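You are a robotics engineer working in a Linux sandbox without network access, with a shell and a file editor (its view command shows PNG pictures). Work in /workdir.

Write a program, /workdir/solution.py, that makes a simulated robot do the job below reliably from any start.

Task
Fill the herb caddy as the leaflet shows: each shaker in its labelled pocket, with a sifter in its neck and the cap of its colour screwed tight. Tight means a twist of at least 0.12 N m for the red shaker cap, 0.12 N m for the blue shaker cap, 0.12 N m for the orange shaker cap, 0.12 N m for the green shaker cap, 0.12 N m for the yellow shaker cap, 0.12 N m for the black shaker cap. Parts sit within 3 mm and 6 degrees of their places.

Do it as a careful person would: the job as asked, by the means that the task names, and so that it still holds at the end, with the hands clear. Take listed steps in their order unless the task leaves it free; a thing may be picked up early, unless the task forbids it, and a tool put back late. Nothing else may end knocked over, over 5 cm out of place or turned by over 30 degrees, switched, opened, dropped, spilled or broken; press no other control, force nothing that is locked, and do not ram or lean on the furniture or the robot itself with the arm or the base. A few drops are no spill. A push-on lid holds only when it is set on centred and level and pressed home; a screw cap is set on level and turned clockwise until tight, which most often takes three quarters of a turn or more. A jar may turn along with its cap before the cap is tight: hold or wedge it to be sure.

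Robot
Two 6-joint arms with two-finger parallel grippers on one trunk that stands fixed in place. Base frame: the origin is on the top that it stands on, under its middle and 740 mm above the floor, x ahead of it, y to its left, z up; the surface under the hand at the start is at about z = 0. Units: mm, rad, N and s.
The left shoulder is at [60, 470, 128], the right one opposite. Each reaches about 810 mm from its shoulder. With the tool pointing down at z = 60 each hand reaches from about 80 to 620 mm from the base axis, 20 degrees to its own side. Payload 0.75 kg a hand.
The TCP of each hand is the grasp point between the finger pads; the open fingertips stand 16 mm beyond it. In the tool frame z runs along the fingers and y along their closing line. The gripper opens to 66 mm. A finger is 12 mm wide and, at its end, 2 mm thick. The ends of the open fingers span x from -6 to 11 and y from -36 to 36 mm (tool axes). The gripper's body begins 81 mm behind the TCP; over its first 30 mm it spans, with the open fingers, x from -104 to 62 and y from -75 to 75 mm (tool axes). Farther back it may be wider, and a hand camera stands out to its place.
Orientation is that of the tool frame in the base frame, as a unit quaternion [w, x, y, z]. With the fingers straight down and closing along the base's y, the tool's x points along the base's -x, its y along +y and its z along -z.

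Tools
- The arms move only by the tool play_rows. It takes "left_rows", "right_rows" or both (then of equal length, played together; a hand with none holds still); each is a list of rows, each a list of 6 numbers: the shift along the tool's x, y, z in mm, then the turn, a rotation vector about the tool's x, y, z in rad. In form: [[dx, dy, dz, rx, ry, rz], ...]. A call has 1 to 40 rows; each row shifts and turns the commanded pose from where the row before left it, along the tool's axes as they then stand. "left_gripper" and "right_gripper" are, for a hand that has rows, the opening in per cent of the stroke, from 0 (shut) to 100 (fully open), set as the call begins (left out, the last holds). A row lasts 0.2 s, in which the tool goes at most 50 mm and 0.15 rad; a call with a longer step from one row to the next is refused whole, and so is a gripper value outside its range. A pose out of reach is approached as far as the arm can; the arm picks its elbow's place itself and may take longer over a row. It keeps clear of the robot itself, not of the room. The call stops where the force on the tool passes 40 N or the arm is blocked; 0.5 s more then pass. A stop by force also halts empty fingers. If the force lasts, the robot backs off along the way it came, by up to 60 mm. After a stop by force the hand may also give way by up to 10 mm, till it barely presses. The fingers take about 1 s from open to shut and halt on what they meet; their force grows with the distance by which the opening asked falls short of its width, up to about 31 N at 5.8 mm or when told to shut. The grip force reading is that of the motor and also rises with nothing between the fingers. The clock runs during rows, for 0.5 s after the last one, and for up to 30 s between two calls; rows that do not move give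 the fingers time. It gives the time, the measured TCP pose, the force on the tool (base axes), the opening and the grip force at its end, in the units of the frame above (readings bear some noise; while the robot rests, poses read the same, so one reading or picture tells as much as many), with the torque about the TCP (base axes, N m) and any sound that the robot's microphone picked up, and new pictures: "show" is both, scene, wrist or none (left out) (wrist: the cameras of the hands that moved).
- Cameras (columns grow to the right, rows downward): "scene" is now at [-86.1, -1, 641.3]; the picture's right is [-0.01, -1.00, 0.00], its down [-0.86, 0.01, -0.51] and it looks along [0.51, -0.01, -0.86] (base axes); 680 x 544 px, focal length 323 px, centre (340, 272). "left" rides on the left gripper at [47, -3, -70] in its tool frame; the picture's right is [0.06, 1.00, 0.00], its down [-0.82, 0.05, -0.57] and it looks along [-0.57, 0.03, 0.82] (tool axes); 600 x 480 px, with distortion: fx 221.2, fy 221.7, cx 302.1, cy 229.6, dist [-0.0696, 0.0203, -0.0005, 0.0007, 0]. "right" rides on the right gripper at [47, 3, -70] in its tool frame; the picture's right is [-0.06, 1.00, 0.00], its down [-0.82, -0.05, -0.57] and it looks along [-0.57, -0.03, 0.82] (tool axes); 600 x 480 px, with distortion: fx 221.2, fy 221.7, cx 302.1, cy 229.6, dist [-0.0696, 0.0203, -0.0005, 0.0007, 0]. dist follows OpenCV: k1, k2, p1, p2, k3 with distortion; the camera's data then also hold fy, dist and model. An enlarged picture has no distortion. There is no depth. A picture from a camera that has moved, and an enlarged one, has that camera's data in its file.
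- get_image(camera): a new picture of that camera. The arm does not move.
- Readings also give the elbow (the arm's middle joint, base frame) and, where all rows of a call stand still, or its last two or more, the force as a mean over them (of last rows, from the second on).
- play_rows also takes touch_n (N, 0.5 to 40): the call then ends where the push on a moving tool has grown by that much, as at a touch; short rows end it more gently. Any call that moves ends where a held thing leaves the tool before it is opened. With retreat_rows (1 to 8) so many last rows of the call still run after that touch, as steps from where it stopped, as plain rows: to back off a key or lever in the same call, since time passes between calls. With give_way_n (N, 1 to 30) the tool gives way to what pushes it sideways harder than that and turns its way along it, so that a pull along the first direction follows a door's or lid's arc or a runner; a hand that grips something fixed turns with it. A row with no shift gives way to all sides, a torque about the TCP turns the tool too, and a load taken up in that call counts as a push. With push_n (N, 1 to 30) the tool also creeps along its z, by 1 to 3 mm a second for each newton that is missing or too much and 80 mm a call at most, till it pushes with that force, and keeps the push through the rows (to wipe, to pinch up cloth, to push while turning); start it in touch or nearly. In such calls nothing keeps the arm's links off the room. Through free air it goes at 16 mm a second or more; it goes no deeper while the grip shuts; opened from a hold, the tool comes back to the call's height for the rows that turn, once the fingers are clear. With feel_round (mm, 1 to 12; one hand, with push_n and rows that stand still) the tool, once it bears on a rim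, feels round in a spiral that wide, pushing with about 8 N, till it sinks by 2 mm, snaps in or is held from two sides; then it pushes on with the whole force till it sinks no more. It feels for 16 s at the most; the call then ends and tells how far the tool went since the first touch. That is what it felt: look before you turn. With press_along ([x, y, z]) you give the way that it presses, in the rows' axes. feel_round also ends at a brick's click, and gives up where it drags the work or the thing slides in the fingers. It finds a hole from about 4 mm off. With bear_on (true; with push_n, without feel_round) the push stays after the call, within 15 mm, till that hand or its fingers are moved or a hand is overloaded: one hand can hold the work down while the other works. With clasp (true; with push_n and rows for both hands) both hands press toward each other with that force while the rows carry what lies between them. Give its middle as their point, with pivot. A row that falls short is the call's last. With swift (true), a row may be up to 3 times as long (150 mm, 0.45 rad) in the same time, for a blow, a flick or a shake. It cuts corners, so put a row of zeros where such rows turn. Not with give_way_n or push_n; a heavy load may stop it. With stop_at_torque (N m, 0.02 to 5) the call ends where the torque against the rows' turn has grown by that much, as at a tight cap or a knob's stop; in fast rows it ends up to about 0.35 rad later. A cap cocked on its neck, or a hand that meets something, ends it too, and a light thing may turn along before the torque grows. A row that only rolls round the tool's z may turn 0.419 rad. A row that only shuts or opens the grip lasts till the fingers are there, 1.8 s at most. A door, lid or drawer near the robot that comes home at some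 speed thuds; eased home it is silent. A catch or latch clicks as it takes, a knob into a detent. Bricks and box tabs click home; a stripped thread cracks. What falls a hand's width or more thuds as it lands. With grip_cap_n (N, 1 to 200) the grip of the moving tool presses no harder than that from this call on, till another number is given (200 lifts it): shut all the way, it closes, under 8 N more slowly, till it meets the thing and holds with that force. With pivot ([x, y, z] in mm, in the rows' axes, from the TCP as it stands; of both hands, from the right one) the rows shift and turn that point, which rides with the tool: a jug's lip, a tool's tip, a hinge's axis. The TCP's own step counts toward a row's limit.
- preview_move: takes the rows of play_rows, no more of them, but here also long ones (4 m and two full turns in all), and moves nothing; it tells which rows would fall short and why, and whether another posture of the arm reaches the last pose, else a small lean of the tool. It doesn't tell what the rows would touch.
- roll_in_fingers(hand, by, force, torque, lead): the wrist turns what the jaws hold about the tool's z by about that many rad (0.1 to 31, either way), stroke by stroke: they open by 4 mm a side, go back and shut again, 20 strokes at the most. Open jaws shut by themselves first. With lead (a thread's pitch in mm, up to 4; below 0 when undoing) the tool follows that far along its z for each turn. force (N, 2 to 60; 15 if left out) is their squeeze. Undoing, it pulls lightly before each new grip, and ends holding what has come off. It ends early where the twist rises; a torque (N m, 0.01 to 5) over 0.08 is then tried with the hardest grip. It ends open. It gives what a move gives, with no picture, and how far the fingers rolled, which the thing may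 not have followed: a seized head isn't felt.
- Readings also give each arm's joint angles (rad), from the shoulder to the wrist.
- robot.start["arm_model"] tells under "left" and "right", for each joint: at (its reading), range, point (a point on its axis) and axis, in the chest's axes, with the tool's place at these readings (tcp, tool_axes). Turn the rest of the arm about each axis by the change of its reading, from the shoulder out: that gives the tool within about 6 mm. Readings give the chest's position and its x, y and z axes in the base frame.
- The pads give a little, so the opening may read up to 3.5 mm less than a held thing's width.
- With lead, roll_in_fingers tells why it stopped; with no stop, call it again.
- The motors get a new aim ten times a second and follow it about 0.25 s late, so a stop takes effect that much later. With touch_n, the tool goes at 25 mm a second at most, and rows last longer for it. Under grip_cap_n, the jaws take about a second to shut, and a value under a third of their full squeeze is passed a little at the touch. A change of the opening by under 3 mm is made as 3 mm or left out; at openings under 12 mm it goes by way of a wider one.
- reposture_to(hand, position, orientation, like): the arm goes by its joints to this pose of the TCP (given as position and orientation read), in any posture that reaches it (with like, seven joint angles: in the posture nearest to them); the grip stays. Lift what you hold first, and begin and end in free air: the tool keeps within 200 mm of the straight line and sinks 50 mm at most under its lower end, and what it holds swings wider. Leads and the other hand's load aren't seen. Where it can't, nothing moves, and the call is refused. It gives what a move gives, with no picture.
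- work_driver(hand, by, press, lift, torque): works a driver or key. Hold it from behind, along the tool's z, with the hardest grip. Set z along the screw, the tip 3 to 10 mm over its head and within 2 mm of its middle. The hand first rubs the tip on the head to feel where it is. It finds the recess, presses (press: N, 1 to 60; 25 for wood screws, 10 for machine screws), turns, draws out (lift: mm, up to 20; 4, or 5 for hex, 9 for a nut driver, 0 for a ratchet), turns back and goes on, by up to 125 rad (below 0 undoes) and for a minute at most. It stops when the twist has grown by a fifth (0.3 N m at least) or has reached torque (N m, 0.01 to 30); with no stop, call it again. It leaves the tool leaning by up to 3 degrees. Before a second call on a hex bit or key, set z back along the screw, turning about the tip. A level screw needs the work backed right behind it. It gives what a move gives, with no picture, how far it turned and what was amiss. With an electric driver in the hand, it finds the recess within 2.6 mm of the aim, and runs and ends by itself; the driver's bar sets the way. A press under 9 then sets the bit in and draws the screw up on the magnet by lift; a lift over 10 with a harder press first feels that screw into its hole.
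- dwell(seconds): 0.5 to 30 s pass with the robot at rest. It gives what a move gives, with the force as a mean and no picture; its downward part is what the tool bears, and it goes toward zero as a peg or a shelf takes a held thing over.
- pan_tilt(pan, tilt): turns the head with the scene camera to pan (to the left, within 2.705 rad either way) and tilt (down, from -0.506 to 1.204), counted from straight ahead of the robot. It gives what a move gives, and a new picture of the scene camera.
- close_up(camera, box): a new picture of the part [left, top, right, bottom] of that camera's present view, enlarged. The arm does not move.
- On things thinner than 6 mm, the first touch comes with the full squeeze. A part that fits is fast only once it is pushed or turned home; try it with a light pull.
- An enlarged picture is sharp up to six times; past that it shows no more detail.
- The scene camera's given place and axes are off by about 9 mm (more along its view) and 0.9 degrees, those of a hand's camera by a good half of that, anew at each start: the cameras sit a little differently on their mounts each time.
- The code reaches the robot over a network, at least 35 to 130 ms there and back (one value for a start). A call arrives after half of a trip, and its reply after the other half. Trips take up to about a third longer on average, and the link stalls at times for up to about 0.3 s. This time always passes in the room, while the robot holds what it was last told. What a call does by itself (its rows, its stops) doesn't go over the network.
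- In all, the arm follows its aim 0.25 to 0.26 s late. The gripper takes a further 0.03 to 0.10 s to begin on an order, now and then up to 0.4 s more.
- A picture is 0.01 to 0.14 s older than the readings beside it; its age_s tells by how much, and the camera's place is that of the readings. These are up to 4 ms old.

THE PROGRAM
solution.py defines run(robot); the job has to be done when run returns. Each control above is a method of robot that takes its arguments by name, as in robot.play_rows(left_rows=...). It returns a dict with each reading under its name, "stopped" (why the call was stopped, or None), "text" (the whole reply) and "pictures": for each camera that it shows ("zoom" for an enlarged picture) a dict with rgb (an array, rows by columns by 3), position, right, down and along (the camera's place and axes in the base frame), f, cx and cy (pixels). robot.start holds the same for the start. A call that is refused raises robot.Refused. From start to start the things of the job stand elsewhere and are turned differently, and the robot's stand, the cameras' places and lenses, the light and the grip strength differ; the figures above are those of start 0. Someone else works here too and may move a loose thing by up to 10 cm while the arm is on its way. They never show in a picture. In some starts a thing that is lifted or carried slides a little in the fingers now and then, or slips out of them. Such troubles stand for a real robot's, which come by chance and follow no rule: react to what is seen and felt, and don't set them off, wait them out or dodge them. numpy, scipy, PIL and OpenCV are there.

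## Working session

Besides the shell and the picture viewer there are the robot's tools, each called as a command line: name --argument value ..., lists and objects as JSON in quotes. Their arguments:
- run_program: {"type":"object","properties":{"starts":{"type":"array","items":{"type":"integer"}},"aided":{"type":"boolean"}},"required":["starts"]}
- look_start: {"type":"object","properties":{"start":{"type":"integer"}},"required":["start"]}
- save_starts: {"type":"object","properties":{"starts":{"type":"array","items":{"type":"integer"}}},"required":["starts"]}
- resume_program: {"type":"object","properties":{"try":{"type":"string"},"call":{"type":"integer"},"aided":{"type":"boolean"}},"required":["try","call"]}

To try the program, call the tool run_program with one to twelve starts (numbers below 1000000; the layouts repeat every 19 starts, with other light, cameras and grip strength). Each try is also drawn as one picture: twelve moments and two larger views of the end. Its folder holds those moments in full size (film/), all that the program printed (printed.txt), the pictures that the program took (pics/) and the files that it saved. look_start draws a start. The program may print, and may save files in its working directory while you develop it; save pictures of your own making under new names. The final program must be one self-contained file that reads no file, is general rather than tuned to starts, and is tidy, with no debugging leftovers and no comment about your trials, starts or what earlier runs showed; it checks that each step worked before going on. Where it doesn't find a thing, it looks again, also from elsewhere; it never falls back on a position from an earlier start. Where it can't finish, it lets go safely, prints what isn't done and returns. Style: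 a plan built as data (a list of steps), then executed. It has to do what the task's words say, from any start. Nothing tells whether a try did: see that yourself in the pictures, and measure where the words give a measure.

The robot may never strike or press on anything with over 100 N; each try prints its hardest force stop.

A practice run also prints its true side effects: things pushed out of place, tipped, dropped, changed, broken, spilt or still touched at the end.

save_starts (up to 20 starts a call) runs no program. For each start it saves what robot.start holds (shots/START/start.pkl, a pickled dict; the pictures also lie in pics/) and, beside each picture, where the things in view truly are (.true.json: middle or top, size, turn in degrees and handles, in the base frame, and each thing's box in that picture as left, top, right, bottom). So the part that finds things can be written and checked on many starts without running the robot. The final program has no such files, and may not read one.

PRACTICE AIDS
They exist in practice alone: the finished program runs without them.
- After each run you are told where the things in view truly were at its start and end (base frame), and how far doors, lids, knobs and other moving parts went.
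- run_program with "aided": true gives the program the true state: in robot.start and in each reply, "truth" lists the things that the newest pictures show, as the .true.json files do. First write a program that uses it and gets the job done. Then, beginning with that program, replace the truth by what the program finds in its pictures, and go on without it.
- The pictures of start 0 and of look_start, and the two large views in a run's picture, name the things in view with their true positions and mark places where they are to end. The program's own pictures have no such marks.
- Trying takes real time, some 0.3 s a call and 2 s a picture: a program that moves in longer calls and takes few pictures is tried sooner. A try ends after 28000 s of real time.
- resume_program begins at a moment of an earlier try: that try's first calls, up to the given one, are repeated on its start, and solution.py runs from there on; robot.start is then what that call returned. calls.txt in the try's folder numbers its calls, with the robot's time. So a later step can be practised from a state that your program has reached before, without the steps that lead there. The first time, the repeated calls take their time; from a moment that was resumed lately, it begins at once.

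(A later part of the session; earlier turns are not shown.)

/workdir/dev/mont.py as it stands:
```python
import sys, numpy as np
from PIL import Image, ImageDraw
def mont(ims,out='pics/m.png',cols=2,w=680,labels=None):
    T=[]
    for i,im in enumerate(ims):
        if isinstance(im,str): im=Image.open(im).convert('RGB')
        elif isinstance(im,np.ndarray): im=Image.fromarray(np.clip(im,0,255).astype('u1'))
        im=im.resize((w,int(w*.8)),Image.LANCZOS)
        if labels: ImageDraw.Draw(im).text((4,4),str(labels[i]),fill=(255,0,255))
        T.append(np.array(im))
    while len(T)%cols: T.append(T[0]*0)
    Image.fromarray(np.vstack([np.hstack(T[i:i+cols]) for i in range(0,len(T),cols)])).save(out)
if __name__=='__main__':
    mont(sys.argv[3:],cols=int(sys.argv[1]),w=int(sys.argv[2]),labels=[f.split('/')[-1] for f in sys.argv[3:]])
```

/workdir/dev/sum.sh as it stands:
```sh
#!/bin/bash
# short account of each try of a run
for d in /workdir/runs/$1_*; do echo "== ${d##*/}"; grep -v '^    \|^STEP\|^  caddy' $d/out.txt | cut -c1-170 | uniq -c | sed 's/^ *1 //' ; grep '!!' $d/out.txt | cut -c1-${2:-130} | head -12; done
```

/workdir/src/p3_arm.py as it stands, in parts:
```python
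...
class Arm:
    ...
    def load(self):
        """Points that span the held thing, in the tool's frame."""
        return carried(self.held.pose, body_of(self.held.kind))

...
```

run_program --starts '[112,113,114,115,118,119,120,121]' --aided true

```text
start 112: the program ran to its end; ended at 1394 s after 896 calls; force stops 0; side effects: none; picture: runs/040_start112/film.png
truly, at the start (base frame, mm): bamboo herb caddy middle [373.0, -39.0, 17.0], turned -88.0 degrees; garlic shaker middle [424.0, 329.0, 41.0], turned -89.0 degrees; white sifter middle [279.0, 315.0, 11.0], turned -84.0 degrees; oregano shaker middle [431.0, 258.0, 41.0], turned -80.0 degrees; white sifter middle [286.0, 243.0, 11.0], turned -84.0 degrees; salt shaker middle [438.0, 186.0, 41.0], turned -76.0 degrees; white sifter middle [293.0, 172.0, 11.0], turned -84.0 degrees; chilli shaker middle [444.0, -228.0, 41.0], turned -95.0 degrees; white sifter middle [298.0, -228.0, 11.0], turned -90.0 degrees; pepper shaker middle [444.0, -300.0, 41.0], turned -86.0 degrees; white sifter middle [221.0, -300.0, 7.0], turned -123.0 degrees; seasoning shaker middle [444.0, -372.0, 41.0], turned -82.0 degrees; white sifter middle [93.0, -280.0, 7.0], turned -75.0 degrees; red shaker cap middle [351.0, 322.0, 15.0], turned -84.0 degrees; blue shaker cap middle [358.0, 250.0, 15.0], turned -84.0 degrees; orange shaker cap middle [366.0, 179.0, 15.0], turned -84.0 degrees
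truly, at the end (base frame, mm): bamboo herb caddy middle [336.0, -29.0, 17.0], turned -88.0 degrees; garlic shaker middle [302.0, 46.0, 49.0], turned 90.0 degrees; oregano shaker middle [384.0, 48.0, 49.0], turned 90.0 degrees; salt shaker middle [306.0, -106.0, 49.0], turned 89.0 degrees; chilli shaker middle [386.0, -28.0, 49.0], turned -92.0 degrees; pepper shaker middle [304.0, -30.0, 49.0], turned -180.0 degrees; seasoning shaker middle [389.0, -104.0, 49.0], turned -180.0 degrees; red shaker cap middle [386.0, -28.0, 86.0], turned -108.0 degrees; blue shaker cap middle [306.0, -106.0, 86.0], turned 166.0 degrees; orange shaker cap middle [389.0, -104.0, 86.0], turned -168.0 degrees; green shaker cap middle [384.0, 48.0, 86.0], turned -26.0 degrees; yellow shaker cap middle [302.0, 46.0, 86.0], turned 44.0 degrees; black shaker cap middle [304.0, -30.0, 86.0], turned -85.0 degrees; letter r block middle [344.0, 505.0, 13.0], turned -176.0 degrees; letter p block middle [282.0, 533.0, 13.0], turned -98.0 degrees; second steel tray middle [370.0, -300.0, 6.0], turned -90.0 degrees

start 113: the program ran to its end; ended at 1285 s after 868 calls; force stops 0; side effects: none; picture: runs/040_start113/film.png
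truly, at the start (base frame, mm): bamboo herb caddy middle [291.0, 53.0, 17.0], turned -177.0 degrees; garlic shaker middle [400.0, 363.0, 41.0], turned -95.0 degrees; white sifter middle [254.0, 362.0, 11.0], turned -90.0 degrees; oregano shaker middle [400.0, 291.0, 41.0], turned -86.0 degrees; white sifter middle [254.0, 290.0, 11.0], turned -90.0 degrees; salt shaker middle [400.0, 219.0, 41.0], turned -82.0 degrees; white sifter middle [254.0, 218.0, 11.0], turned -90.0 degrees; chilli shaker middle [394.0, -178.0, 41.0], turned -95.0 degrees; white sifter middle [248.0, -178.0, 11.0], turned -90.0 degrees; pepper shaker middle [394.0, -250.0, 41.0], turned -86.0 degrees; white sifter middle [156.0, -257.0, 7.0], turned -126.0 degrees; seasoning shaker middle [394.0, -322.0, 41.0], turned -82.0 degrees; white sifter middle [217.0, -308.0, 11.0], turned 16.0 degrees; red shaker cap middle [327.0, 362.0, 15.0], turned -90.0 degrees; blue shaker cap middle [327.0, 290.0, 15.0], turned -90.0 degrees; orange shaker cap middle [327.0, 218.0, 15.0], turned -90.0 degrees
truly, at the end (base frame, mm): bamboo herb caddy middle [285.0, 62.0, 17.0], turned -178.0 degrees; garlic shaker middle [360.0, 98.0, 49.0], turned -89.0 degrees; oregano shaker middle [363.0, 15.0, 49.0], turned -1.0 degrees; salt shaker middle [208.0, 91.0, 49.0], turned -89.0 degrees; chilli shaker middle [288.0, 12.0, 49.0], turned -179.0 degrees; pepper shaker middle [283.0, 95.0, 49.0], turned 92.0 degrees; seasoning shaker middle [212.0, 9.0, 49.0], turned 1.0 degrees; red shaker cap middle [288.0, 12.0, 86.0], turned -133.0 degrees; blue shaker cap middle [208.0, 91.0, 86.0], turned -144.0 degrees; orange shaker cap middle [212.0, 9.0, 86.0], turned -145.0 degrees; green shaker cap middle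 [363.0, 15.0, 86.0], turned 0.0 degrees; yellow shaker cap middle [360.0, 98.0, 86.0], turned -40.0 degrees; black shaker cap middle [283.0, 95.0, 86.0], turned -33.0 degrees; first steel tray middle [326.0, 290.0, 6.0], turned -90.0 degrees; letter r block middle [294.0, 555.0, 13.0], turned -176.0 degrees; second steel tray middle [320.0, -250.0, 6.0], turned -90.0 degrees

start 114: the program ran to its end; ended at 1284 s after 855 calls; force stops 0; side effects: none; picture: runs/040_start114/film.png
truly, at the start (base frame, mm): bamboo herb caddy middle [306.0, 25.0, 17.0], turned 19.0 degrees; garlic shaker middle [407.0, 371.0, 41.0], turned -95.0 degrees; white sifter middle [261.0, 371.0, 11.0], turned -90.0 degrees; oregano shaker middle [407.0, 299.0, 41.0], turned -86.0 degrees; white sifter middle [261.0, 299.0, 11.0], turned -90.0 degrees; salt shaker middle [407.0, 227.0, 41.0], turned -82.0 degrees; white sifter middle [261.0, 227.0, 11.0], turned -90.0 degrees; chilli shaker middle [394.0, -178.0, 41.0], turned -95.0 degrees; white sifter middle [248.0, -178.0, 11.0], turned -90.0 degrees; pepper shaker middle [394.0, -250.0, 41.0], turned -86.0 degrees; white sifter middle [172.0, -294.0, 7.0], turned 154.0 degrees; seasoning shaker middle [394.0, -322.0, 41.0], turned -82.0 degrees; white sifter middle [248.0, -322.0, 11.0], turned -90.0 degrees; red shaker cap middle [334.0, 371.0, 15.0], turned -90.0 degrees; blue shaker cap middle [334.0, 299.0, 15.0], turned -90.0 degrees; orange shaker cap middle [334.0, 227.0, 15.0], turned -90.0 degrees
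truly, at the end (base frame, mm): bamboo herb caddy middle [306.0, 25.0, 17.0], turned 19.0 degrees; garlic shaker middle [246.0, -31.0, 49.0], turned -163.0 degrees; oregano shaker middle [218.0, 47.0, 49.0], turned -163.0 degrees; salt shaker middle [389.0, 20.0, 49.0], turned -72.0 degrees; chilli shaker middle [290.0, 72.0, 49.0], turned 18.0 degrees; pepper shaker middle [317.0, -6.0, 49.0], turned -163.0 degrees; white sifter middle [317.0, -6.0, 87.0], turned 103.0 degrees; seasoning shaker middle [361.0, 97.0, 49.0], turned 17.0 degrees; red shaker cap middle [290.0, 72.0, 86.0], turned -135.0 degrees; blue shaker cap middle [389.0, 20.0, 86.0], turned -131.0 degrees; orange shaker cap middle [361.0, 97.0, 86.0], turned -140.0 degrees; green shaker cap middle [218.0, 47.0, 86.0], turned -83.0 degrees; yellow shaker cap middle [246.0, -31.0, 86.0], turned -72.0 degrees; black shaker cap middle [317.0, -6.0, 86.0], turned -93.0 degrees; first steel tray middle [333.0, 299.0, 6.0], turned -90.0 degrees; letter r block middle [294.0, 555.0, 13.0], turned -176.0 degrees

start 115: the program ran to its end; ended at 1531 s after 959 calls; force stops 0; side effects: none; picture: runs/040_start115/film.png
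truly, at the start (base frame, mm): bamboo herb caddy middle [362.0, 15.0, 17.0], turned -90.0 degrees; garlic shaker middle [400.0, 389.0, 41.0], turned -94.0 degrees; white sifter middle [254.0, 387.0, 11.0], turned -89.0 degrees; oregano shaker middle [400.0, 317.0, 41.0], turned -85.0 degrees; white sifter middle [254.0, 315.0, 11.0], turned -89.0 degrees; salt shaker middle [401.0, 245.0, 41.0], turned -81.0 degrees; white sifter middle [255.0, 243.0, 11.0], turned -89.0 degrees; chilli shaker middle [394.0, -178.0, 41.0], turned -95.0 degrees; white sifter middle [248.0, -178.0, 11.0], turned -90.0 degrees; pepper shaker middle [394.0, -250.0, 41.0], turned -86.0 degrees; white sifter middle [263.0, -292.0, 11.0], turned -21.0 degrees; seasoning shaker middle [394.0, -322.0, 41.0], turned -82.0 degrees; white sifter middle [172.0, -279.0, 7.0], turned -27.0 degrees; red shaker cap middle [327.0, 388.0, 15.0], turned -89.0 degrees; blue shaker cap middle [327.0, 316.0, 15.0], turned -89.0 degrees; orange shaker cap middle [328.0, 244.0, 15.0], turned -89.0 degrees
truly, at the end (base frame, mm): bamboo herb caddy middle [344.0, 33.0, 17.0], turned -89.0 degrees; garlic shaker middle [311.0, 109.0, 49.0], turned -1.0 degrees; oregano shaker middle [393.0, 110.0, 49.0], turned 89.0 degrees; salt shaker middle [313.0, -43.0, 49.0], turned -3.0 degrees; chilli shaker middle [394.0, 34.0, 49.0], turned -92.0 degrees; pepper shaker middle [312.0, 33.0, 49.0], turned 2.0 degrees; seasoning shaker middle [395.0, -43.0, 49.0], turned 180.0 degrees; red shaker cap middle [394.0, 34.0, 86.0], turned -84.0 degrees; blue shaker cap middle [313.0, -43.0, 86.0], turned 170.0 degrees; orange shaker cap middle [395.0, -43.0, 86.0], turned 136.0 degrees; green shaker cap middle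 [393.0, 110.0, 86.0], turned -54.0 degrees; yellow shaker cap middle [311.0, 109.0, 86.0], turned -58.0 degrees; black shaker cap middle [312.0, 33.0, 86.0], turned -63.0 degrees; first steel tray middle [326.0, 316.0, 6.0], turned -89.0 degrees; letter r block middle [294.0, 555.0, 13.0], turned -176.0 degrees; second steel tray middle [320.0, -250.0, 6.0], turned -90.0 degrees

start 118: the program ran to its end; ended at 1420 s after 878 calls; force stops 0; side effects: none; picture: runs/040_start118/film.png
truly, at the start (base frame, mm): bamboo herb caddy middle [327.0, 12.0, 17.0], turned -92.0 degrees; garlic shaker middle [379.0, 395.0, 41.0], turned -89.0 degrees; white sifter middle [234.0, 379.0, 11.0], turned -84.0 degrees; oregano shaker middle [387.0, 323.0, 41.0], turned -80.0 degrees; white sifter middle [242.0, 307.0, 11.0], turned -84.0 degrees; salt shaker middle [395.0, 252.0, 41.0], turned -76.0 degrees; white sifter middle [250.0, 236.0, 11.0], turned -84.0 degrees; chilli shaker middle [402.0, -183.0, 41.0], turned -95.0 degrees; white sifter middle [256.0, -183.0, 11.0], turned -90.0 degrees; pepper shaker middle [402.0, -255.0, 41.0], turned -86.0 degrees; white sifter middle [243.0, -354.0, 11.0], turned 24.0 degrees; seasoning shaker middle [401.0, -327.0, 41.0], turned -82.0 degrees; white sifter middle [89.0, -263.0, 7.0], turned 50.0 degrees; red shaker cap middle [307.0, 387.0, 15.0], turned -84.0 degrees; blue shaker cap middle [315.0, 315.0, 15.0], turned -84.0 degrees; orange shaker cap middle [323.0, 244.0, 15.0], turned -84.0 degrees
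truly, at the end (base frame, mm): bamboo herb caddy middle [327.0, 12.0, 17.0], turned -93.0 degrees; garlic shaker middle [298.0, 90.0, 49.0], turned -4.0 degrees; oregano shaker middle [380.0, 86.0, 49.0], turned 85.0 degrees; salt shaker middle [292.0, -63.0, 49.0], turned -4.0 degrees; chilli shaker middle [377.0, 10.0, 49.0], turned -94.0 degrees; pepper shaker middle [295.0, 13.0, 49.0], turned -5.0 degrees; seasoning shaker middle [373.0, -67.0, 49.0], turned -5.0 degrees; red shaker cap middle [377.0, 10.0, 86.0], turned -127.0 degrees; blue shaker cap middle [292.0, -63.0, 86.0], turned -85.0 degrees; orange shaker cap middle [373.0, -67.0, 86.0], turned -77.0 degrees; green shaker cap middle [380.0, 86.0, 86.0], turned -18.0 degrees; yellow shaker cap middle [298.0, 90.0, 86.0], turned -57.0 degrees; black shaker cap middle [295.0, 13.0, 86.0], turned -89.0 degrees; first steel tray middle [314.0, 315.0, 6.0], turned -84.0 degrees; letter r block middle [294.0, 555.0, 13.0], turned -176.0 degrees; second steel tray middle [328.0, -255.0, 6.0], turned -90.0 degrees

start 119: the program ran to its end; ended at 1414 s after 854 calls; force stops 0; side effects: none; picture: runs/040_start119/film.png
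truly, at the start (base frame, mm): bamboo herb caddy middle [301.0, 33.0, 17.0], turned -64.0 degrees; garlic shaker middle [394.0, 394.0, 41.0], turned -94.0 degrees; white sifter middle [248.0, 391.0, 11.0], turned -89.0 degrees; oregano shaker middle [396.0, 322.0, 41.0], turned -85.0 degrees; white sifter middle [250.0, 319.0, 11.0], turned -89.0 degrees; salt shaker middle [397.0, 250.0, 41.0], turned -81.0 degrees; white sifter middle [251.0, 247.0, 11.0], turned -89.0 degrees; chilli shaker middle [394.0, -178.0, 41.0], turned -95.0 degrees; white sifter middle [248.0, -178.0, 11.0], turned -90.0 degrees; pepper shaker middle [394.0, -250.0, 41.0], turned -86.0 degrees; white sifter middle [180.0, -339.0, 9.0], turned -90.0 degrees; seasoning shaker middle [394.0, -322.0, 41.0], turned -82.0 degrees; white sifter middle [254.0, -285.0, 11.0], turned 100.0 degrees; red shaker cap middle [321.0, 392.0, 15.0], turned -89.0 degrees; blue shaker cap middle [323.0, 320.0, 15.0], turned -89.0 degrees; orange shaker cap middle [324.0, 248.0, 15.0], turned -89.0 degrees
truly, at the end (base frame, mm): bamboo herb caddy middle [289.0, 22.0, 17.0], turned -63.0 degrees; garlic shaker middle [226.0, 75.0, 49.0], turned -154.0 degrees; oregano shaker middle [299.0, 113.0, 49.0], turned -64.0 degrees; salt shaker middle [296.0, -61.0, 49.0], turned -65.0 degrees; chilli shaker middle [334.0, 44.0, 49.0], turned -65.0 degrees; pepper shaker middle [261.0, 7.0, 49.0], turned 26.0 degrees; seasoning shaker middle [369.0, -23.0, 49.0], turned -155.0 degrees; red shaker cap middle [334.0, 44.0, 86.0], turned -97.0 degrees; blue shaker cap middle [296.0, -61.0, 86.0], turned 163.0 degrees; orange shaker cap middle [369.0, -23.0, 86.0], turned 113.0 degrees; green shaker cap middle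 [299.0, 113.0, 86.0], turned -128.0 degrees; yellow shaker cap middle [226.0, 75.0, 86.0], turned 38.0 degrees; black shaker cap middle [261.0, 7.0, 86.0], turned -79.0 degrees; first steel tray middle [322.0, 320.0, 6.0], turned -89.0 degrees; letter r block middle [294.0, 555.0, 13.0], turned -176.0 degrees; second steel tray middle [320.0, -250.0, 6.0], turned -90.0 degrees

start 120: the program ran to its end; ended at 1350 s after 844 calls; force stops 0; side effects: none; picture: runs/040_start120/film.png
truly, at the start (base frame, mm): bamboo herb caddy middle [352.0, -29.0, 17.0], turned 178.0 degrees; garlic shaker middle [431.0, 326.0, 41.0], turned -92.0 degrees; white sifter middle [285.0, 317.0, 11.0], turned -87.0 degrees; oregano shaker middle [435.0, 254.0, 41.0], turned -83.0 degrees; white sifter middle [289.0, 245.0, 11.0], turned -87.0 degrees; salt shaker middle [439.0, 182.0, 41.0], turned -79.0 degrees; white sifter middle [294.0, 173.0, 11.0], turned -87.0 degrees; chilli shaker middle [449.0, -226.0, 41.0], turned -93.0 degrees; white sifter middle [303.0, -232.0, 11.0], turned -88.0 degrees; pepper shaker middle [452.0, -298.0, 41.0], turned -84.0 degrees; white sifter middle [306.0, -303.0, 11.0], turned -88.0 degrees; seasoning shaker middle [454.0, -370.0, 41.0], turned -80.0 degrees; white sifter middle [288.0, -362.0, 11.0], turned 40.0 degrees; red shaker cap middle [358.0, 321.0, 15.0], turned -87.0 degrees; blue shaker cap middle [362.0, 249.0, 15.0], turned -87.0 degrees; orange shaker cap middle [367.0, 178.0, 15.0], turned -87.0 degrees
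truly, at the end (base frame, mm): bamboo herb caddy middle [333.0, -62.0, 17.0], turned 178.0 degrees; garlic shaker middle [411.0, -31.0, 49.0], turned 177.0 degrees; white sifter middle [410.0, -32.0, 87.0], turned -169.0 degrees; oregano shaker middle [407.0, -114.0, 49.0], turned 176.0 degrees; white sifter middle [335.0, -29.0, 87.0], turned -137.0 degrees; salt shaker middle [258.0, -27.0, 49.0], turned 85.0 degrees; chilli shaker middle [331.0, -112.0, 49.0], turned 175.0 degrees; pepper shaker middle [334.0, -29.0, 49.0], turned 179.0 degrees; seasoning shaker middle [255.0, -109.0, 49.0], turned -3.0 degrees; red shaker cap middle [331.0, -112.0, 86.0], turned -173.0 degrees; blue shaker cap middle [258.0, -27.0, 86.0], turned -136.0 degrees; orange shaker cap middle [255.0, -109.0, 86.0], turned -138.0 degrees; green shaker cap middle [407.0, -114.0, 86.0], turned -91.0 degrees; yellow shaker cap middle [411.0, -31.0, 86.0], turned -90.0 degrees; black shaker cap middle [334.0, -29.0, 86.0], turned -92.0 degrees; letter r block middle [344.0, 505.0, 13.0], turned -176.0 degrees

start 121: the program ran to its end; ended at 1412 s after 885 calls; force stops 0; side effects: none; picture: runs/040_start121/film.png
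truly, at the start (base frame, mm): bamboo herb caddy middle [303.0, 30.0, 17.0], turned 170.0 degrees; garlic shaker middle [387.0, 385.0, 41.0], turned -90.0 degrees; white sifter middle [242.0, 373.0, 11.0], turned -85.0 degrees; oregano shaker middle [393.0, 313.0, 41.0], turned -81.0 degrees; white sifter middle [248.0, 301.0, 11.0], turned -85.0 degrees; salt shaker middle [399.0, 241.0, 41.0], turned -77.0 degrees; white sifter middle [254.0, 229.0, 11.0], turned -85.0 degrees; chilli shaker middle [394.0, -178.0, 41.0], turned -95.0 degrees; white sifter middle [248.0, -178.0, 11.0], turned -90.0 degrees; pepper shaker middle [394.0, -250.0, 41.0], turned -86.0 degrees; white sifter middle [175.0, -257.0, 7.0], turned 8.0 degrees; seasoning shaker middle [394.0, -322.0, 41.0], turned -82.0 degrees; white sifter middle [221.0, -324.0, 11.0], turned -134.0 degrees; red shaker cap middle [314.0, 379.0, 15.0], turned -85.0 degrees; blue shaker cap middle [320.0, 307.0, 15.0], turned -85.0 degrees; orange shaker cap middle [326.0, 235.0, 15.0], turned -85.0 degrees
truly, at the end (base frame, mm): bamboo herb caddy middle [303.0, 30.0, 17.0], turned 170.0 degrees; garlic shaker middle [383.0, 48.0, 49.0], turned -102.0 degrees; oregano shaker middle [369.0, -33.0, 49.0], turned 167.0 degrees; salt shaker middle [234.0, 75.0, 49.0], turned -12.0 degrees; chilli shaker middle [294.0, -19.0, 49.0], turned 168.0 degrees; pepper shaker middle [308.0, 61.0, 49.0], turned 76.0 degrees; seasoning shaker middle [219.0, -6.0, 49.0], turned -13.0 degrees; red shaker cap middle [294.0, -19.0, 86.0], turned -98.0 degrees; blue shaker cap middle [234.0, 75.0, 86.0], turned -172.0 degrees; orange shaker cap middle [219.0, -6.0, 86.0], turned -132.0 degrees; green shaker cap middle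 [369.0, -33.0, 86.0], turned -103.0 degrees; yellow shaker cap middle [383.0, 48.0, 86.0], turned -36.0 degrees; black shaker cap middle [308.0, 61.0, 86.0], turned 81.0 degrees; first steel tray middle [319.0, 307.0, 6.0], turned -85.0 degrees; letter r block middle [294.0, 555.0, 13.0], turned -176.0 degrees; second steel tray middle [320.0, -250.0, 6.0], turned -90.0 degrees
```

```bash
cd /workdir; dev/sum.sh 040; for d in runs/040_*; do echo $d $(grep -c 'lower (True' $d/out.txt) $(grep -c 'lower (False' $d/out.txt) $(grep -c 'TIGHT' $d/out.txt); done; grep -h 'lower (False' runs/040_*/out.txt
```

```text
== 040_start112
DONE call 896 t 1394.2 real 1525
== 040_start113
DONE call 868 t 1284.8 real 1438
== 040_start114
stand the red shaker in its pocket: the shaker is not where it was
DONE call 855 t 1283.8 real 1453
== 040_start115
screw the black cap tight: the cap is not where it was
screw the black cap tight: the cap does not sit in its place
DONE call 959 t 1530.7 real 1668
== 040_start118
DONE call 878 t 1419.8 real 1549
== 040_start119
screw the black cap tight: the cap is not where it was
DONE call 854 t 1413.5 real 1619
== 040_start120
DONE call 844 t 1349.7 real 1478
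== 040_start121
stand the blue shaker in its pocket: the left arm was stopped: stopped in row 5 (left hand): the held thing left the tool; the commanded pose is now the measured one
stand the black shaker in its pocket: the right arm was stopped: stopped in row 18 (right hand): the held thing left the tool; the commanded pose is now the measured one
DONE call 885 t 1411.9 real 1550
    !! 182 stopped in row 5 (left hand): the held thing left the tool; the commanded pose is now the measured one []
    !! 229 stopped in row 18 (right hand): the held thing left the tool; the commanded pose is now the measured one []
runs/040_start112 18 4 6
runs/040_start113 18 2 6
runs/040_start114 18 4 6
runs/040_start115 18 4 6
runs/040_start118 18 3 6
runs/040_start119 18 2 6
runs/040_start120 18 2 6
runs/040_start121 18 1 6
    lower (False, '[-0.1  0.4  3.7 -0.3  0.2]', 'r489') #260-264
    lower (False, '[ 0.3 -0.3  4.  -0.   0.2]', 'r489') #270-273
    lower (False, '[ 0.5  0.5  4.3  0.3 -0.6]', 'r545') #308-315
    lower (False, '[ 0.4  0.7 11.6  0.   0.6]', 'r545') #558-565
    lower (False, '[ 0.5 -0.3  3.6  0.1  0.2]', 'r513') #271-275
    lower (False, '[-0.6  0.4 12.1 -0.   0.2]', 'r549') #609-613
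    lower (False, '[-0.7  0.3 11.7 -0.6 -0.6]', 'r542') #593-600
    lower (False, '[-0.4  0.7 11.5 -0.1  0.3]', 'r542') #607-612
    lower (False, '[-0.1 -0.2 11.6 -0.1  0.1]', 'r531') #730-736
    lower (False, '[-0.2 -0.5 12.6 -0.3 -1.2]', 'r531') #744-750
    lower (False, '[ 0.3 -0.6 18.2  0.   0.3]', 'r548') #136-143
    lower (False, '[ 1.2 -1.2 18.7  0.4 -0.3]', 'r548') #148-153
    lower (False, '[ 0.6  0.8 12.1  0.2 -0.4]', 'r546') #516-520
    lower (False, '[ 0.3 -0.1 11.7  0.  -0.5]', 'r548') #587-593
    lower (False, '[ 0.1  0.2  3.6 -0.   0.3]', 'r554') #312-318
    lower (False, '[-1.  -0.   4.6  0.   0. ]', 'r554') #324-330
    lower (False, '[ 0.   1.3 11.7  0.2 -0.5]', 'r539') #752-755
    lower (False, '[ 0.7  1.4  3.9  0.2 -0.2]', 'r544') #276-280
    lower (False, '[0.5 1.2 5.3 0.6 0.2]', 'r544') #286-290
    lower (False, '[-0.6 -1.  13.  -0.5  0.6]', 'r536') #670-674
    lower (False, '[ 0.7 -0.3 11.7  0.4  0.4]', 'r536') #682-687
    lower (False, '[-0.6  0.5 12.9  0.7  0.3]', 'r500') #529-538
```

View /workdir/runs/040_start115/film.png

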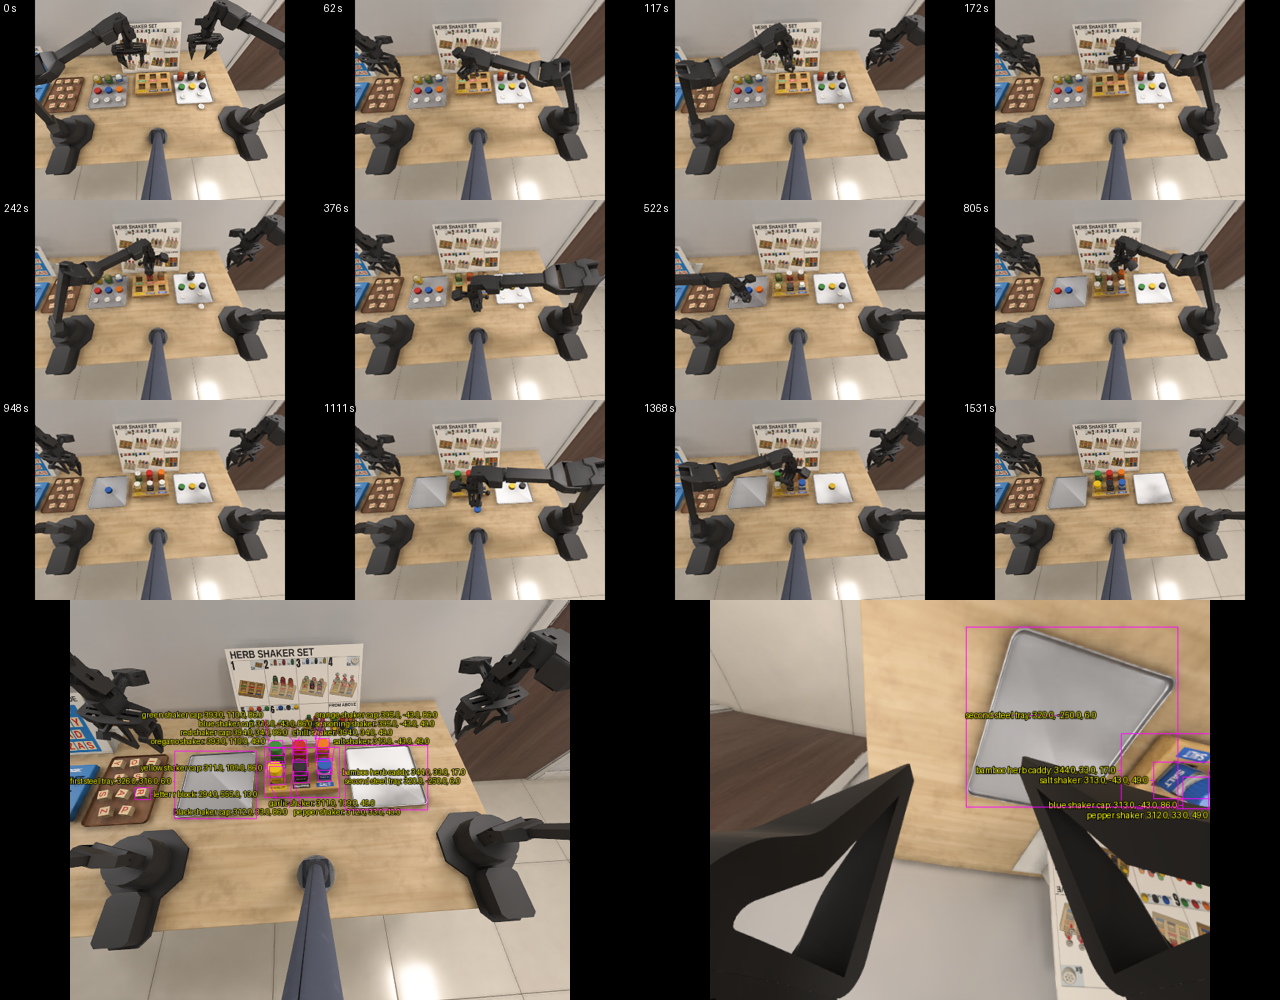

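```bash
cd /workdir; for s in 112 114 120; do echo == $s; grep -B3 -A12 'lower (False' runs/040_start$s/out.txt | grep 'dip\|lower\|FEEL\|held' | cut -c1-150; done
```

```text
== 112
    check_held [ 4.8 -0.4 20.8] y60.8 t1.5 p-1 #259-260
    dip ('8.1', '[-0.1  0.2 -4.6]', [-0.2, 0.6, 2.1]) #262-263
    dip ('5.4', '[-0.1 -0.  -2.2]', [0.6, 0.3, 2.6]) #263-264
    lower (False, '[-0.1  0.4  3.7 -0.3  0.2]', 'r489') #260-264
    check_held [ 4.8 -0.4 20.8] y60.5 t1.6 p-1 #269-270
    dip ('9.2', '[-0.2 -0.2 -7.2]', [-1.4, -2.0, 1.6]) #271-272
    dip ('4.1', '[ 0.3  0.3 -0.5]', [1.2, 1.8, 3.9]) #272-273
    lower (False, '[ 0.3 -0.3  4.  -0.   0.2]', 'r489') #270-273
    check_held [ 5.1 -0.  20.1] y59.8 t1.2 p-1 #278-279
    dip ('7.7', '[-0.2  0.1 -5.4]', [-2.1, -1.1, 3.0]) #285-286
    dip ('4.3', '[ 0.   0.3 -2.1]', [-0.6, -0.5, 1.6]) #286-287
    dip ('6.8', '[ 0.1  0.5 -0.7]', [-4.9, -6.3, 6.3]) #287-288
    check_held [ 5.1 -0.3 20.4] y60.0 t1.2 p-1 #288-289
    lower (True, '[0.1 0.1 1.8 0.6 0.3]', 'r489') #279-289
    check_held [ 3.1 -0.  23.1] y-45.4 t0.6 p-0 #307-308
    dip ('8.0', '[ 0.2  0.1 -3.5]', [0.9, 2.0, 3.1]) #313-314
    dip ('6.6', '[ 0.2  0.4 -2.8]', [-0.1, -0.7, 1.2]) #314-315
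    lower (False, '[ 0.5  0.5  4.3  0.3 -0.6]', 'r545') #308-315
    check_held [ 3.   0.1 23.2] y-45.2 t1.0 p-0 #320-321
    dip ('8.5', '[-0.5 -0.6 -8.3]', [-7.9, -11.0, -2.5]) #322-323
    dip ('6.7', '[ 0.3  0.6 -2. ]', [2.3, 1.0, 3.7]) #323-324
    check_held [ 3.1 -0.  22.8] y-45.2 t0.5 p0 #324-325
    lower (True, '[-0.4 -0.6  1.1 -0.9  0.3]', 'r545') #321-325
    check_held [-0.9 -0.2 21.3] y57.9 t1.2 p1 #556-557
    dip ('6.9', '[ 0.3  0.5 -2.8]', [0.8, 0.0, 3.0]) #563-564
    dip ('6.1', '[-0.3  0.1 -3. ]', [-0.2, -1.1, 1.2]) #564-565
    lower (False, '[ 0.4  0.7 11.6  0.   0.6]', 'r545') #558-565
    check_held [-0.7 -0.1 20.9] y54.1 t1.7 p1 #570-571
    dip ('7.1', '[ 0.5  0.7 -5.9]', [-3.2, -3.3, 1.3]) #578-579
    dip ('3.2', '[ 0.1  0.3 -0.8]', [-1.1, -0.3, 2.3]) #579-580
    dip ('6.0', '[ 0.2  0.2 -0.4]', [-3.5, -4.4, 4.2]) #581-582
    check_held [-0.6 -0.2 20.6] y53.2 t1.7 p2 #582-583
    lower (True, '[ 0.9  0.5  2.   0.4 -0.7]', 'r545') #572-583
== 114
    check_held [ 0.4 -0.2 19.6] y46.5 t0.9 p1 #591-592
    dip ('8.2', '[-0.2  0.2 -7. ]', [-3.6, -12.8, -2.7]) #598-599
    dip ('3.2', '[ 0.1 -0.  -0.1]', [-0.9, -4.6, 1.4]) #599-600
    lower (False, '[-0.7  0.3 11.7 -0.6 -0.6]', 'r542') #593-600
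    check_held [ 1.8  0.1 20.4] y39.7 t1.2 p-1 #605-606
    dip ('8.1', '[-0.1  0.3 -5.9]', [-2.2, -7.9, -1.5]) #610-611
    dip ('4.1', '[ 0.2  0.7 -1.1]', [-0.9, -1.5, 2.1]) #611-612
    lower (False, '[-0.4  0.7 11.5 -0.1  0.3]', 'r542') #607-612
    check_held [ 0.9 -0.1 21.8] y38.2 t1.5 p-1 #617-618
    dip ('9.2', '[-0.   0.6 -8. ]', [-2.0, -8.9, -0.2]) #622-623
    dip ('3.2', '[-0.1  0.1 -1.3]', [-2.1, -6.5, 0.8]) #623-624
    dip ('5.7', '[ 0.   0.3 -0.1]', [-4.0, -12.5, 2.9]) #625-626
    check_held [ 1.   0.  21.7] y36.9 t1.7 p-2 #626-627
    lower (True, '[-0.4 -0.1  1.6  0.6 -0.3]', 'r542') #619-627
    check_held [-0.6 -0.2 22.1] y47.7 t1.1 p1 #728-729
    dip ('7.2', '[-0.8 -0.3 -5.7]', [-4.3, -8.8, -3.2]) #734-735
    dip ('3.5', '[ 0.  -0.2 -0.4]', [-1.3, -1.6, 1.3]) #735-736
    lower (False, '[-0.1 -0.2 11.6 -0.1  0.1]', 'r531') #730-736
    check_held [-0.8 -0.2 22.3] y47.6 t1.5 p1 #742-743
    dip ('6.7', '[-0.8 -0.3 -3.2]', [-0.3, -0.1, 2.2]) #748-749
    dip ('5.5', '[ 0.1  0.3 -1.4]', [0.6, 1.7, 2.7]) #749-750
    lower (False, '[-0.2 -0.5 12.6 -0.3 -1.2]', 'r531') #744-750
    check_held [-0.8 -0.2 22.3] y47.7 t1.2 p1 #756-757
    dip ('10.1', '[-0.5 -0.6 -8.3]', [-1.5, -3.1, 0.8]) #761-762
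    dip ('3.8', '[ 0.1  0.1 -0.8]', [2.0, 2.6, 3.1]) #762-763
    dip ('8.0', '[-0.1  0.4 -2.8]', [-5.8, -9.1, 2.4]) #764-765
    check_held [-1.9 -0.2 23.2] y45.7 t3.0 p3 #765-766
    lower (True, '[-0.6 -0.5  0.2  2.2  1.9]', 'r531') #758-766
== 120
    check_held [-0.1  0.  20.4] y-47.9 t0.8 p0 #668-669
    dip ('7.5', '[-0.5 -0.6 -3.5]', [-0.6, -0.3, 2.2]) #672-673
    dip ('6.0', '[ 0.4 -0.1 -1.5]', [0.3, -0.5, 3.7]) #673-674
    lower (False, '[-0.6 -1.  13.  -0.5  0.6]', 'r536') #670-674
    check_held [-0.2  0.1 20.4] y-48.0 t1.2 p0 #680-681
    dip ('7.2', '[ 0.8 -0.2 -5.7]', [-4.4, 10.4, -2.3]) #685-686
    dip ('3.5', '[ 0.2 -0.5 -0.3]', [-0.6, 2.2, 1.2]) #686-687
    lower (False, '[ 0.7 -0.3 11.7  0.4  0.4]', 'r536') #682-687
    check_held [-0.2  0.1 20.4] y-49.1 t1.1 p1 #693-694
    dip ('8.3', '[ 0.  -0.1 -5.3]', [-2.0, 6.3, 0.3]) #698-699
    dip ('5.1', '[-0.1  0.1 -2. ]', [-1.2, 3.7, 0.2]) #699-700
    FEEL 701 ['the left tool went since the first touch: [-0.2, 0.6, -0.9]']
    dip ('5.3', '[-0.1  0.   0.1]', [-0.2, -0.8, 6.2]) #702-703
    check_held [-0.5  0.2 20.8] y-51.0 t2.0 p2 #703-704
    lower (True, '[-0.6 -0.3  1.  -0.2 -0.6]', 'r536') #695-704
```

```bash
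cd /workdir; for s in 115 119; do echo == $s; sed -n '/STEP.*black cap/,/STEP.*yellow cap/p' runs/040_start$s/out.txt | cut -c1-170; done; sed -n '/STEP 0/,/STEP 1/p' runs/040_start115/out.txt | cut -c1-300;  sed -n '/STEP 0/,/STEP 1/p' runs/040_start119/out.txt | head -3 | cut -c1-300
```

```text
== 115
STEP 20 screw the black cap tight call 780 t 1198.9 real 1254
      see cap black w20 NONE #785
screw the black cap tight: the cap is not where it was
    survey ([], []) #791-797
      see cap black w20 [ 1.1  0.3  1.9  0.  -0.   2.3] s0.98 n92 #800
    examine ('[ 323.8 -316.8   16.6]', 'slant 0') #799-800
      see cap black w8 [-0.1 -0.2  0.1 -0.  -0.1 12.8] s0.98 n99 #802
    pick ('right', 'cap', 'black', '[ 322.7 -317.1    3.5] y4.5 t0.1', 42.5) #797-805
      see cap black w8 [ 0.1  0.6 -0.4  0.6 -1.  -0.5] s0.91 n69 #808
    check_held [-0.3  0.  21.1] y17.5 t1.3 p1 #807-808
    touch_down ('[169.9   1.2  11.3]', 'slant 0', 'pitch 1', '[-0.1  1.1  0.6  0.4 -0.   0. ]') #808-810
    set_down [169.9   1.3   0. ] y57.5 t0.0 #805-813
      see cap black w20 [-0.5 -0.5  1.4  0.  -0.1 -2.2] s0.96 n88 #818
    examine ('[169.4   0.8  12.6]', 'slant 0') #817-818
      see cap black w8 [-0.  -0.1 -0.6 -0.1 -0.  -7.3] s0.88 n87 #820
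    pick ('left', 'cap', 'black', '[169.9   1.3   0. ] y57.5 t0.0', 41.8) #813-823
    check_caddy [-0.6  0.2 -0.1 -0. ] #825-826
      see shaker black w2 [-0.1  0.8  0.  -0.   0.   0.1] s0.63 n46 #827
      see cap black w8 [-1.   0.  -0.  -0.2  1.4  0.5] s0.92 n70 #828
    check_held [-1.3 -0.3 21.5] y-113.0 t1.6 p2 #827-828
    dip ('7.4', '[-0.2 -0.1 -6.4]', [-0.8, 1.9, 2.1]) #830-831
    dip ('6.6', '[-0.1 -0.2 -2.1]', [-3.0, 3.1, 5.7]) #832-833
      see cap black w8 [-0.1  0.3  0.   1.6  0.3  0.4] s0.86 n64 #834
    check_held [-1.6 -0.3 21.4] y-113.5 t3.2 p3 #833-834
    lower (True, '[-0.5 -0.6  0.6  0.1  1.8]', 'r503') #829-834
    twist ('loose', '2.85') #834-839
      see cap black w10 [ 1.7 -3.1  0.7 -0.  -0.   0.1] s0.79 n77 #841
        tipped [ 0.2 -2.1 -1.4  1.5  2.3 -1.9] s0.85 n80
    confirm [ 0.4  0.5 66.6] y-57.3 t2.8 #839-841
      see cap black w8 [ 0.2 -1.3  0.1  0.1 -0.1  1.2] s0.78 n76 #844
        tipped [-0.2  0.3 -2.2  2.1  1.  -1. ] s0.88 n84
    twist ('TIGHT', '0.95') #846-862
      see cap black w10 NONE #864
    seek_caddy [346.   38.4   0.1] y-88.9 t0.0 #864-867
screw the black cap tight: the cap does not sit in its place
    survey ([], []) #873-879
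      see cap black w10 [ 1.3 -1.3 -0.3 -0.   0.   6.5] s0.82 n79 #883
    confirm [-0.4  1.6 67.7] y-48.8 t0.0 #881-883
STEP 21 screw the yellow cap tight call 883 t 1397.6 real 1500
== 119
STEP 20 screw the black cap tight call 713 t 1140.3 real 1270
      see cap black w20 NONE #718
screw the black cap tight: the cap is not where it was
    survey ([], []) #724-730
      see cap black w20 [-3.2  0.7  2.5  0.  -0.2 -4.7] s0.99 n91 #733
    examine ('[ 310.1 -319.4   16.7]', 'slant 0') #732-733
      see cap black w8 [ 0.3  0.7 -0.4  0.1 -0.1 -3.7] s0.98 n98 #735
    pick ('right', 'cap', 'black', '[ 313.3 -320.1    3. ] y-6.1 t0.2', 42.7) #730-738
    check_caddy [ 0.5  0.3 -0.2 -0. ] #740-741
      see shaker black w2 [ 0.3 -0.   0.1  0.   0.1 -0.3] s0.59 n49 #742
      see cap black w8 [-1.1 -0.2  1.5 -0.1  0.4 -0.6] s0.99 n75 #743
    check_held [-0.4 -0.1 20.1] y49.0 t0.6 p1 #742-743
    dip ('9.0', '[-0.2 -0.1 -7.6]', [-1.5, -2.5, 2.5]) #746-747
    dip ('3.4', '[-0.2 -0.1 -4.2]', [-5.6, -10.4, -3.0]) #747-748
    dip ('5.3', '[ 0.3  0.2 -0.1]', [-3.2, -9.2, 5.4]) #749-750
      see cap black w8 [-0.8 -0.7 -0.9 -1.2  1.4  1. ] s0.90 n69 #751
    check_held [-1.5 -0.2 21. ] y48.0 t2.4 p2 #750-751
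    lower (True, '[-1.  -0.2  0.3  2.2  1.8]', 'r519') #744-751
    twist ('loose', '2.84') #751-756
      see cap black w10 [ 0.2  1.4 -2.5 -0.1 -0.  -5.4] s0.82 n82 #758
    confirm [-0.8  0.8 65.5] y-127.0 t0.1 #756-758
      see cap black w8 [ 0.3  0.1  0.1 -0.1  0.  -2.6] s0.82 n81 #761
    twist ('TIGHT', '0.95') #763-782
      see cap black w10 [-3.   0.3  0.3  0.1  0.3  8.9] s0.48 n47 #784
        tipped [-1.2  0.4 -3.3  0.1 -0.1 -8.1] s0.86 n85
    confirm [-0.6 -0.9 64.7] y-129.7 t0.2 #782-784
STEP 21 screw the yellow cap tight call 784 t 1279.4 real 1454
STEP 0 find the caddy and its parts call 0 t 0 real 0
  caddy [364.4  20.    0. ] y-89.6 t0.0 loose 18
STEP 1 calibrate the right arm call 8 t 8.4 real 93
STEP 0 find the caddy and its parts call 0 t 0 real 0
  caddy [292.1  36.6   0. ] y-63.2 t0.0 loose 18
STEP 1 calibrate the right arm call 8 t 8.6 real 94
```

```bash
cd /workdir; cat > /tmp/q2.py <<'P'
import pickle,sys,numpy as np
np.set_printoptions(precision=1,suppress=True,linewidth=200)
for s in sys.argv[1:]:
  for st in ('01','20'):
    d=pickle.load(open(f'/workdir/runs/{s}/state_{st}.pkl','rb'))
    print(s,st,[(t[0],t[1],t[2][:3,3],t[2][2,2].round(2)) for t in d['loose'] if t[1]=='black'])
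P
python3 /tmp/q2.py 040_start115 040_start119; cat dev/s1.py; cat dev/fv.py; cat dev/pv.py
```

```text
040_start115 01 [('shaker', 'black', array([ 396.3, -245.3,    1.7]), np.float64(1.0)), ('cap', 'black', array([290.5,  13.2,   8.2]), np.float64(0.56))]
040_start115 20 [('cap', 'black', array([290.5,  13.2,   8.2]), np.float64(0.56))]
040_start119 01 [('shaker', 'black', array([ 385.9, -247.4,    2.3]), np.float64(1.0)), ('cap', 'black', array([222.1,  -2.3,  14.6]), np.float64(0.46))]
040_start119 20 [('cap', 'black', array([222.1,  -2.3,  14.6]), np.float64(0.46))]
# offline regression of the first survey
from f1 import *
def job(d):
    sc=[f for f in sorted(glob.glob(d+'/pics/*_scene.png'))[1:2]]
    if not sc: return ''
    n=int(sc[0].split('/')[-1][:3]); zs=[d+'/pics/%03d_zoom.png'%(n+k) for k in(1,2,3)]
    if not all(map(os.path.exists,zs)): return ''
    r=FR(); r.start=pickle.load(open('runs/034_start100/state_04.pkl','rb'))['start']
    r.get_image=lambda camera:{'pictures':{'scene':load(sc[0])}}; it=iter(zs); r.close_up=lambda camera,box:{'pictures':{'zoom':load(next(it))}}
    b=Job(r); b.park=lambda a:None; S=[]
    import ol
    inner=find
    def f(view,kind,colour,*a,**k):
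        x=inner(view,kind,colour,*a,**k); S.extend((kind,colour,q) for q in x); return x
    ol.find=f; t0=time.time()
    try: b.survey()
    finally: ol.find=inner
    seen={k:min([q.seen for t in b.loose for kk,c,q in S if q.pose is t.pose and kk==k] or [0]) for k in('shaker','sifter','cap')}
    return '%s caddy %.2f  min %s  missing %s fallen %s %.0fs'%(d[5:],S[0][2].seen,' '.join('%.2f'%x for x in seen.values()),b.missing(),[(t.kind,t.colour) for t in b.loose if slant_of(t.pose)>.2],time.time()-t0)
if __name__=='__main__':
    from multiprocessing import Pool
    ds=[d for p in sys.argv[1:] for d in sorted(glob.glob('runs/%s_*'%p))]
    for r in Pool(2).map(job,ds): print(r)
from ol import *
def fit(f):
    d=pickle.load(open(f,'rb')); v=View.__new__(View); v.__dict__.update(d['view']); v.image=v.image.astype('f4'); v.clear=v.clear.astype('f4'); d['view']=v; return d
if __name__=='__main__':
    ims=[];lab=[]
    for f in sys.argv[1:]:
        d=fit(f if '/' in f else glob.glob('runs/%s_start%s/fit_%04d_*.pkl'%(*f.split(':')[:2],int(f.split(':')[2])))[0]); T=d['fit'][0] if d['fit'] else d['guess']
        ims.append(overlay(d['view'],[(d['kind'],d['colour'],T)])); lab.append(f+(' none' if not d['fit'] else ' %.2f'%d['fit'][1]))
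    mont(ims,cols=3 if len(ims)>4 else 2,w=600,labels=lab)
# pictures of a dev run by call number
from h1 import *
d=glob.glob('runs/%s_start%s'%tuple(sys.argv[1].split(':')))[0]; P=pictures(d)
ns=[int(x) for x in sys.argv[2:]]
mont([load(P[n])['rgb'] for n in ns],cols=3,w=560,labels=[str(n) for n in ns])
```

```bash
cd /workdir; ls runs/040_start115/fit_* runs/040_start119/fit_* | tr '\n' ' '; cd dev; cat ol.py | head -40; cd ..; python3 dev/fv.py 040:115:864 040:119:784 040:115:841 040:119:758 2>&1 | tail -3
```

```text
runs/040_start115/fit_0232_shaker.pkl runs/040_start115/fit_0366_shaker.pkl runs/040_start115/fit_0393_shaker.pkl runs/040_start115/fit_0663_cap.pkl runs/040_start115/fit_0672_shaker.pkl runs/040_start115/fit_0740_shaker.pkl runs/040_start115/fit_0780_cap.pkl runs/040_start115/fit_0785_cap.pkl runs/040_start115/fit_0864_cap.pkl runs/040_start119/fit_0206_shaker.pkl runs/040_start119/fit_0218_shaker.pkl runs/040_start119/fit_0375_shaker.pkl runs/040_start119/fit_0676_shaker.pkl runs/040_start119/fit_0718_cap.pkl runs/040_start119/fit_0742_shaker.pkl runs/040_start119/fit_0784_cap.pkl import sys,glob,json,pickle,time; sys.path.insert(0,'/workdir/dev')
from PIL import Image
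from mont import mont
import os
for f in sorted(glob.glob('/workdir/src/p*.py')): exec(compile(open(f).read(),f,'exec'))
np.set_printoptions(precision=2, suppress=True, linewidth=170)
def load(f):
    d=json.load(open(f[:-4]+'.json')); d['rgb']=np.array(Image.open(f).convert('RGB')); return d
def overlay(view,items,zoom=1,crop=None,reach=1.0):
    im=np.clip(view.image*(0.6+0.4*view.clear[...,None]),0,255).astype('u1')
    o=np.zeros(2)
    if crop is not None:
        pts=np.vstack([view.pixels(carried(T,body_of(k))) for k,c,T in items]); m=(pts.min(0)+pts.max(0))/2; h=max(np.ptp(pts[:,0])/2,np.ptp(pts[:,1])/1.6)*crop
        o=m-[h,h*.8]; zoom=340/h
        im=cv2.warpAffine(im,np.array([[zoom,0,-o[0]*zoom],[0,zoom,-o[1]*zoom]]),(680,544),flags=cv2.INTER_CUBIC)
    for k,c,T in items:
        for e in KINDS[k].outline(carried(inverse(T),view.camera[:3,3]),c):
            if not len(e.points): continue
            tg,n,found,vis,sc=trace(view,T,e,reach); here=view.pixels(carried(T,e.points))
            for a,b,f,v in zip(here,tg,found,vis):
                good=f and np.linalg.norm(a-b)<max(.9,.45*sc[0])
                cv2.circle(im,tuple(np.round((a-o)*zoom).astype(int).tolist()),2 if crop else 1,(0,255,255) if good else (255,0,255) if v else (90,90,255),-1)
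    return im
def views(f):
    L=pickle.load(open(f,'rb'))
    for d in L:
        v=View.__new__(View); v.__dict__.update(d['view']); v.image=v.image.astype('f4'); v.clear=v.clear.astype('f4'); d['view']=v
    return L
    d=fit(f if '/' in f else glob.glob('runs/%s_start%s/fit_%04d_*.pkl'%(*f.split(':')[:2],int(f.split(':')[2])))[0]); T=d['fit'][0] if d['fit'] else d['guess']
                             ~~~~~~~~~~~~~~~~~~~~~~~~~~~~~~~~~~~~~~~~~~~~~~~~~~~~~~~~~~~~~~~~~~~~~~~~~~~~~~~~~~~~^^^
IndexError: list index out of range
```

```bash
cd /workdir; ls runs/038_start10[58]/fit_*cap* | tr '\n' ' '; python3 dev/fv.py 040:115:864 040:119:784 040:115:780 040:115:663 2>&1 | tail -3
```

```text
runs/038_start105/fit_0676_cap.pkl runs/038_start105/fit_0757_cap.pkl runs/038_start105/fit_0814_cap.pkl runs/038_start105/fit_0833_cap.pkl runs/038_start108/fit_0820_cap.pkl runs/038_start108/fit_0895_cap.pkl runs/038_start108/fit_0914_cap.pkl 
```

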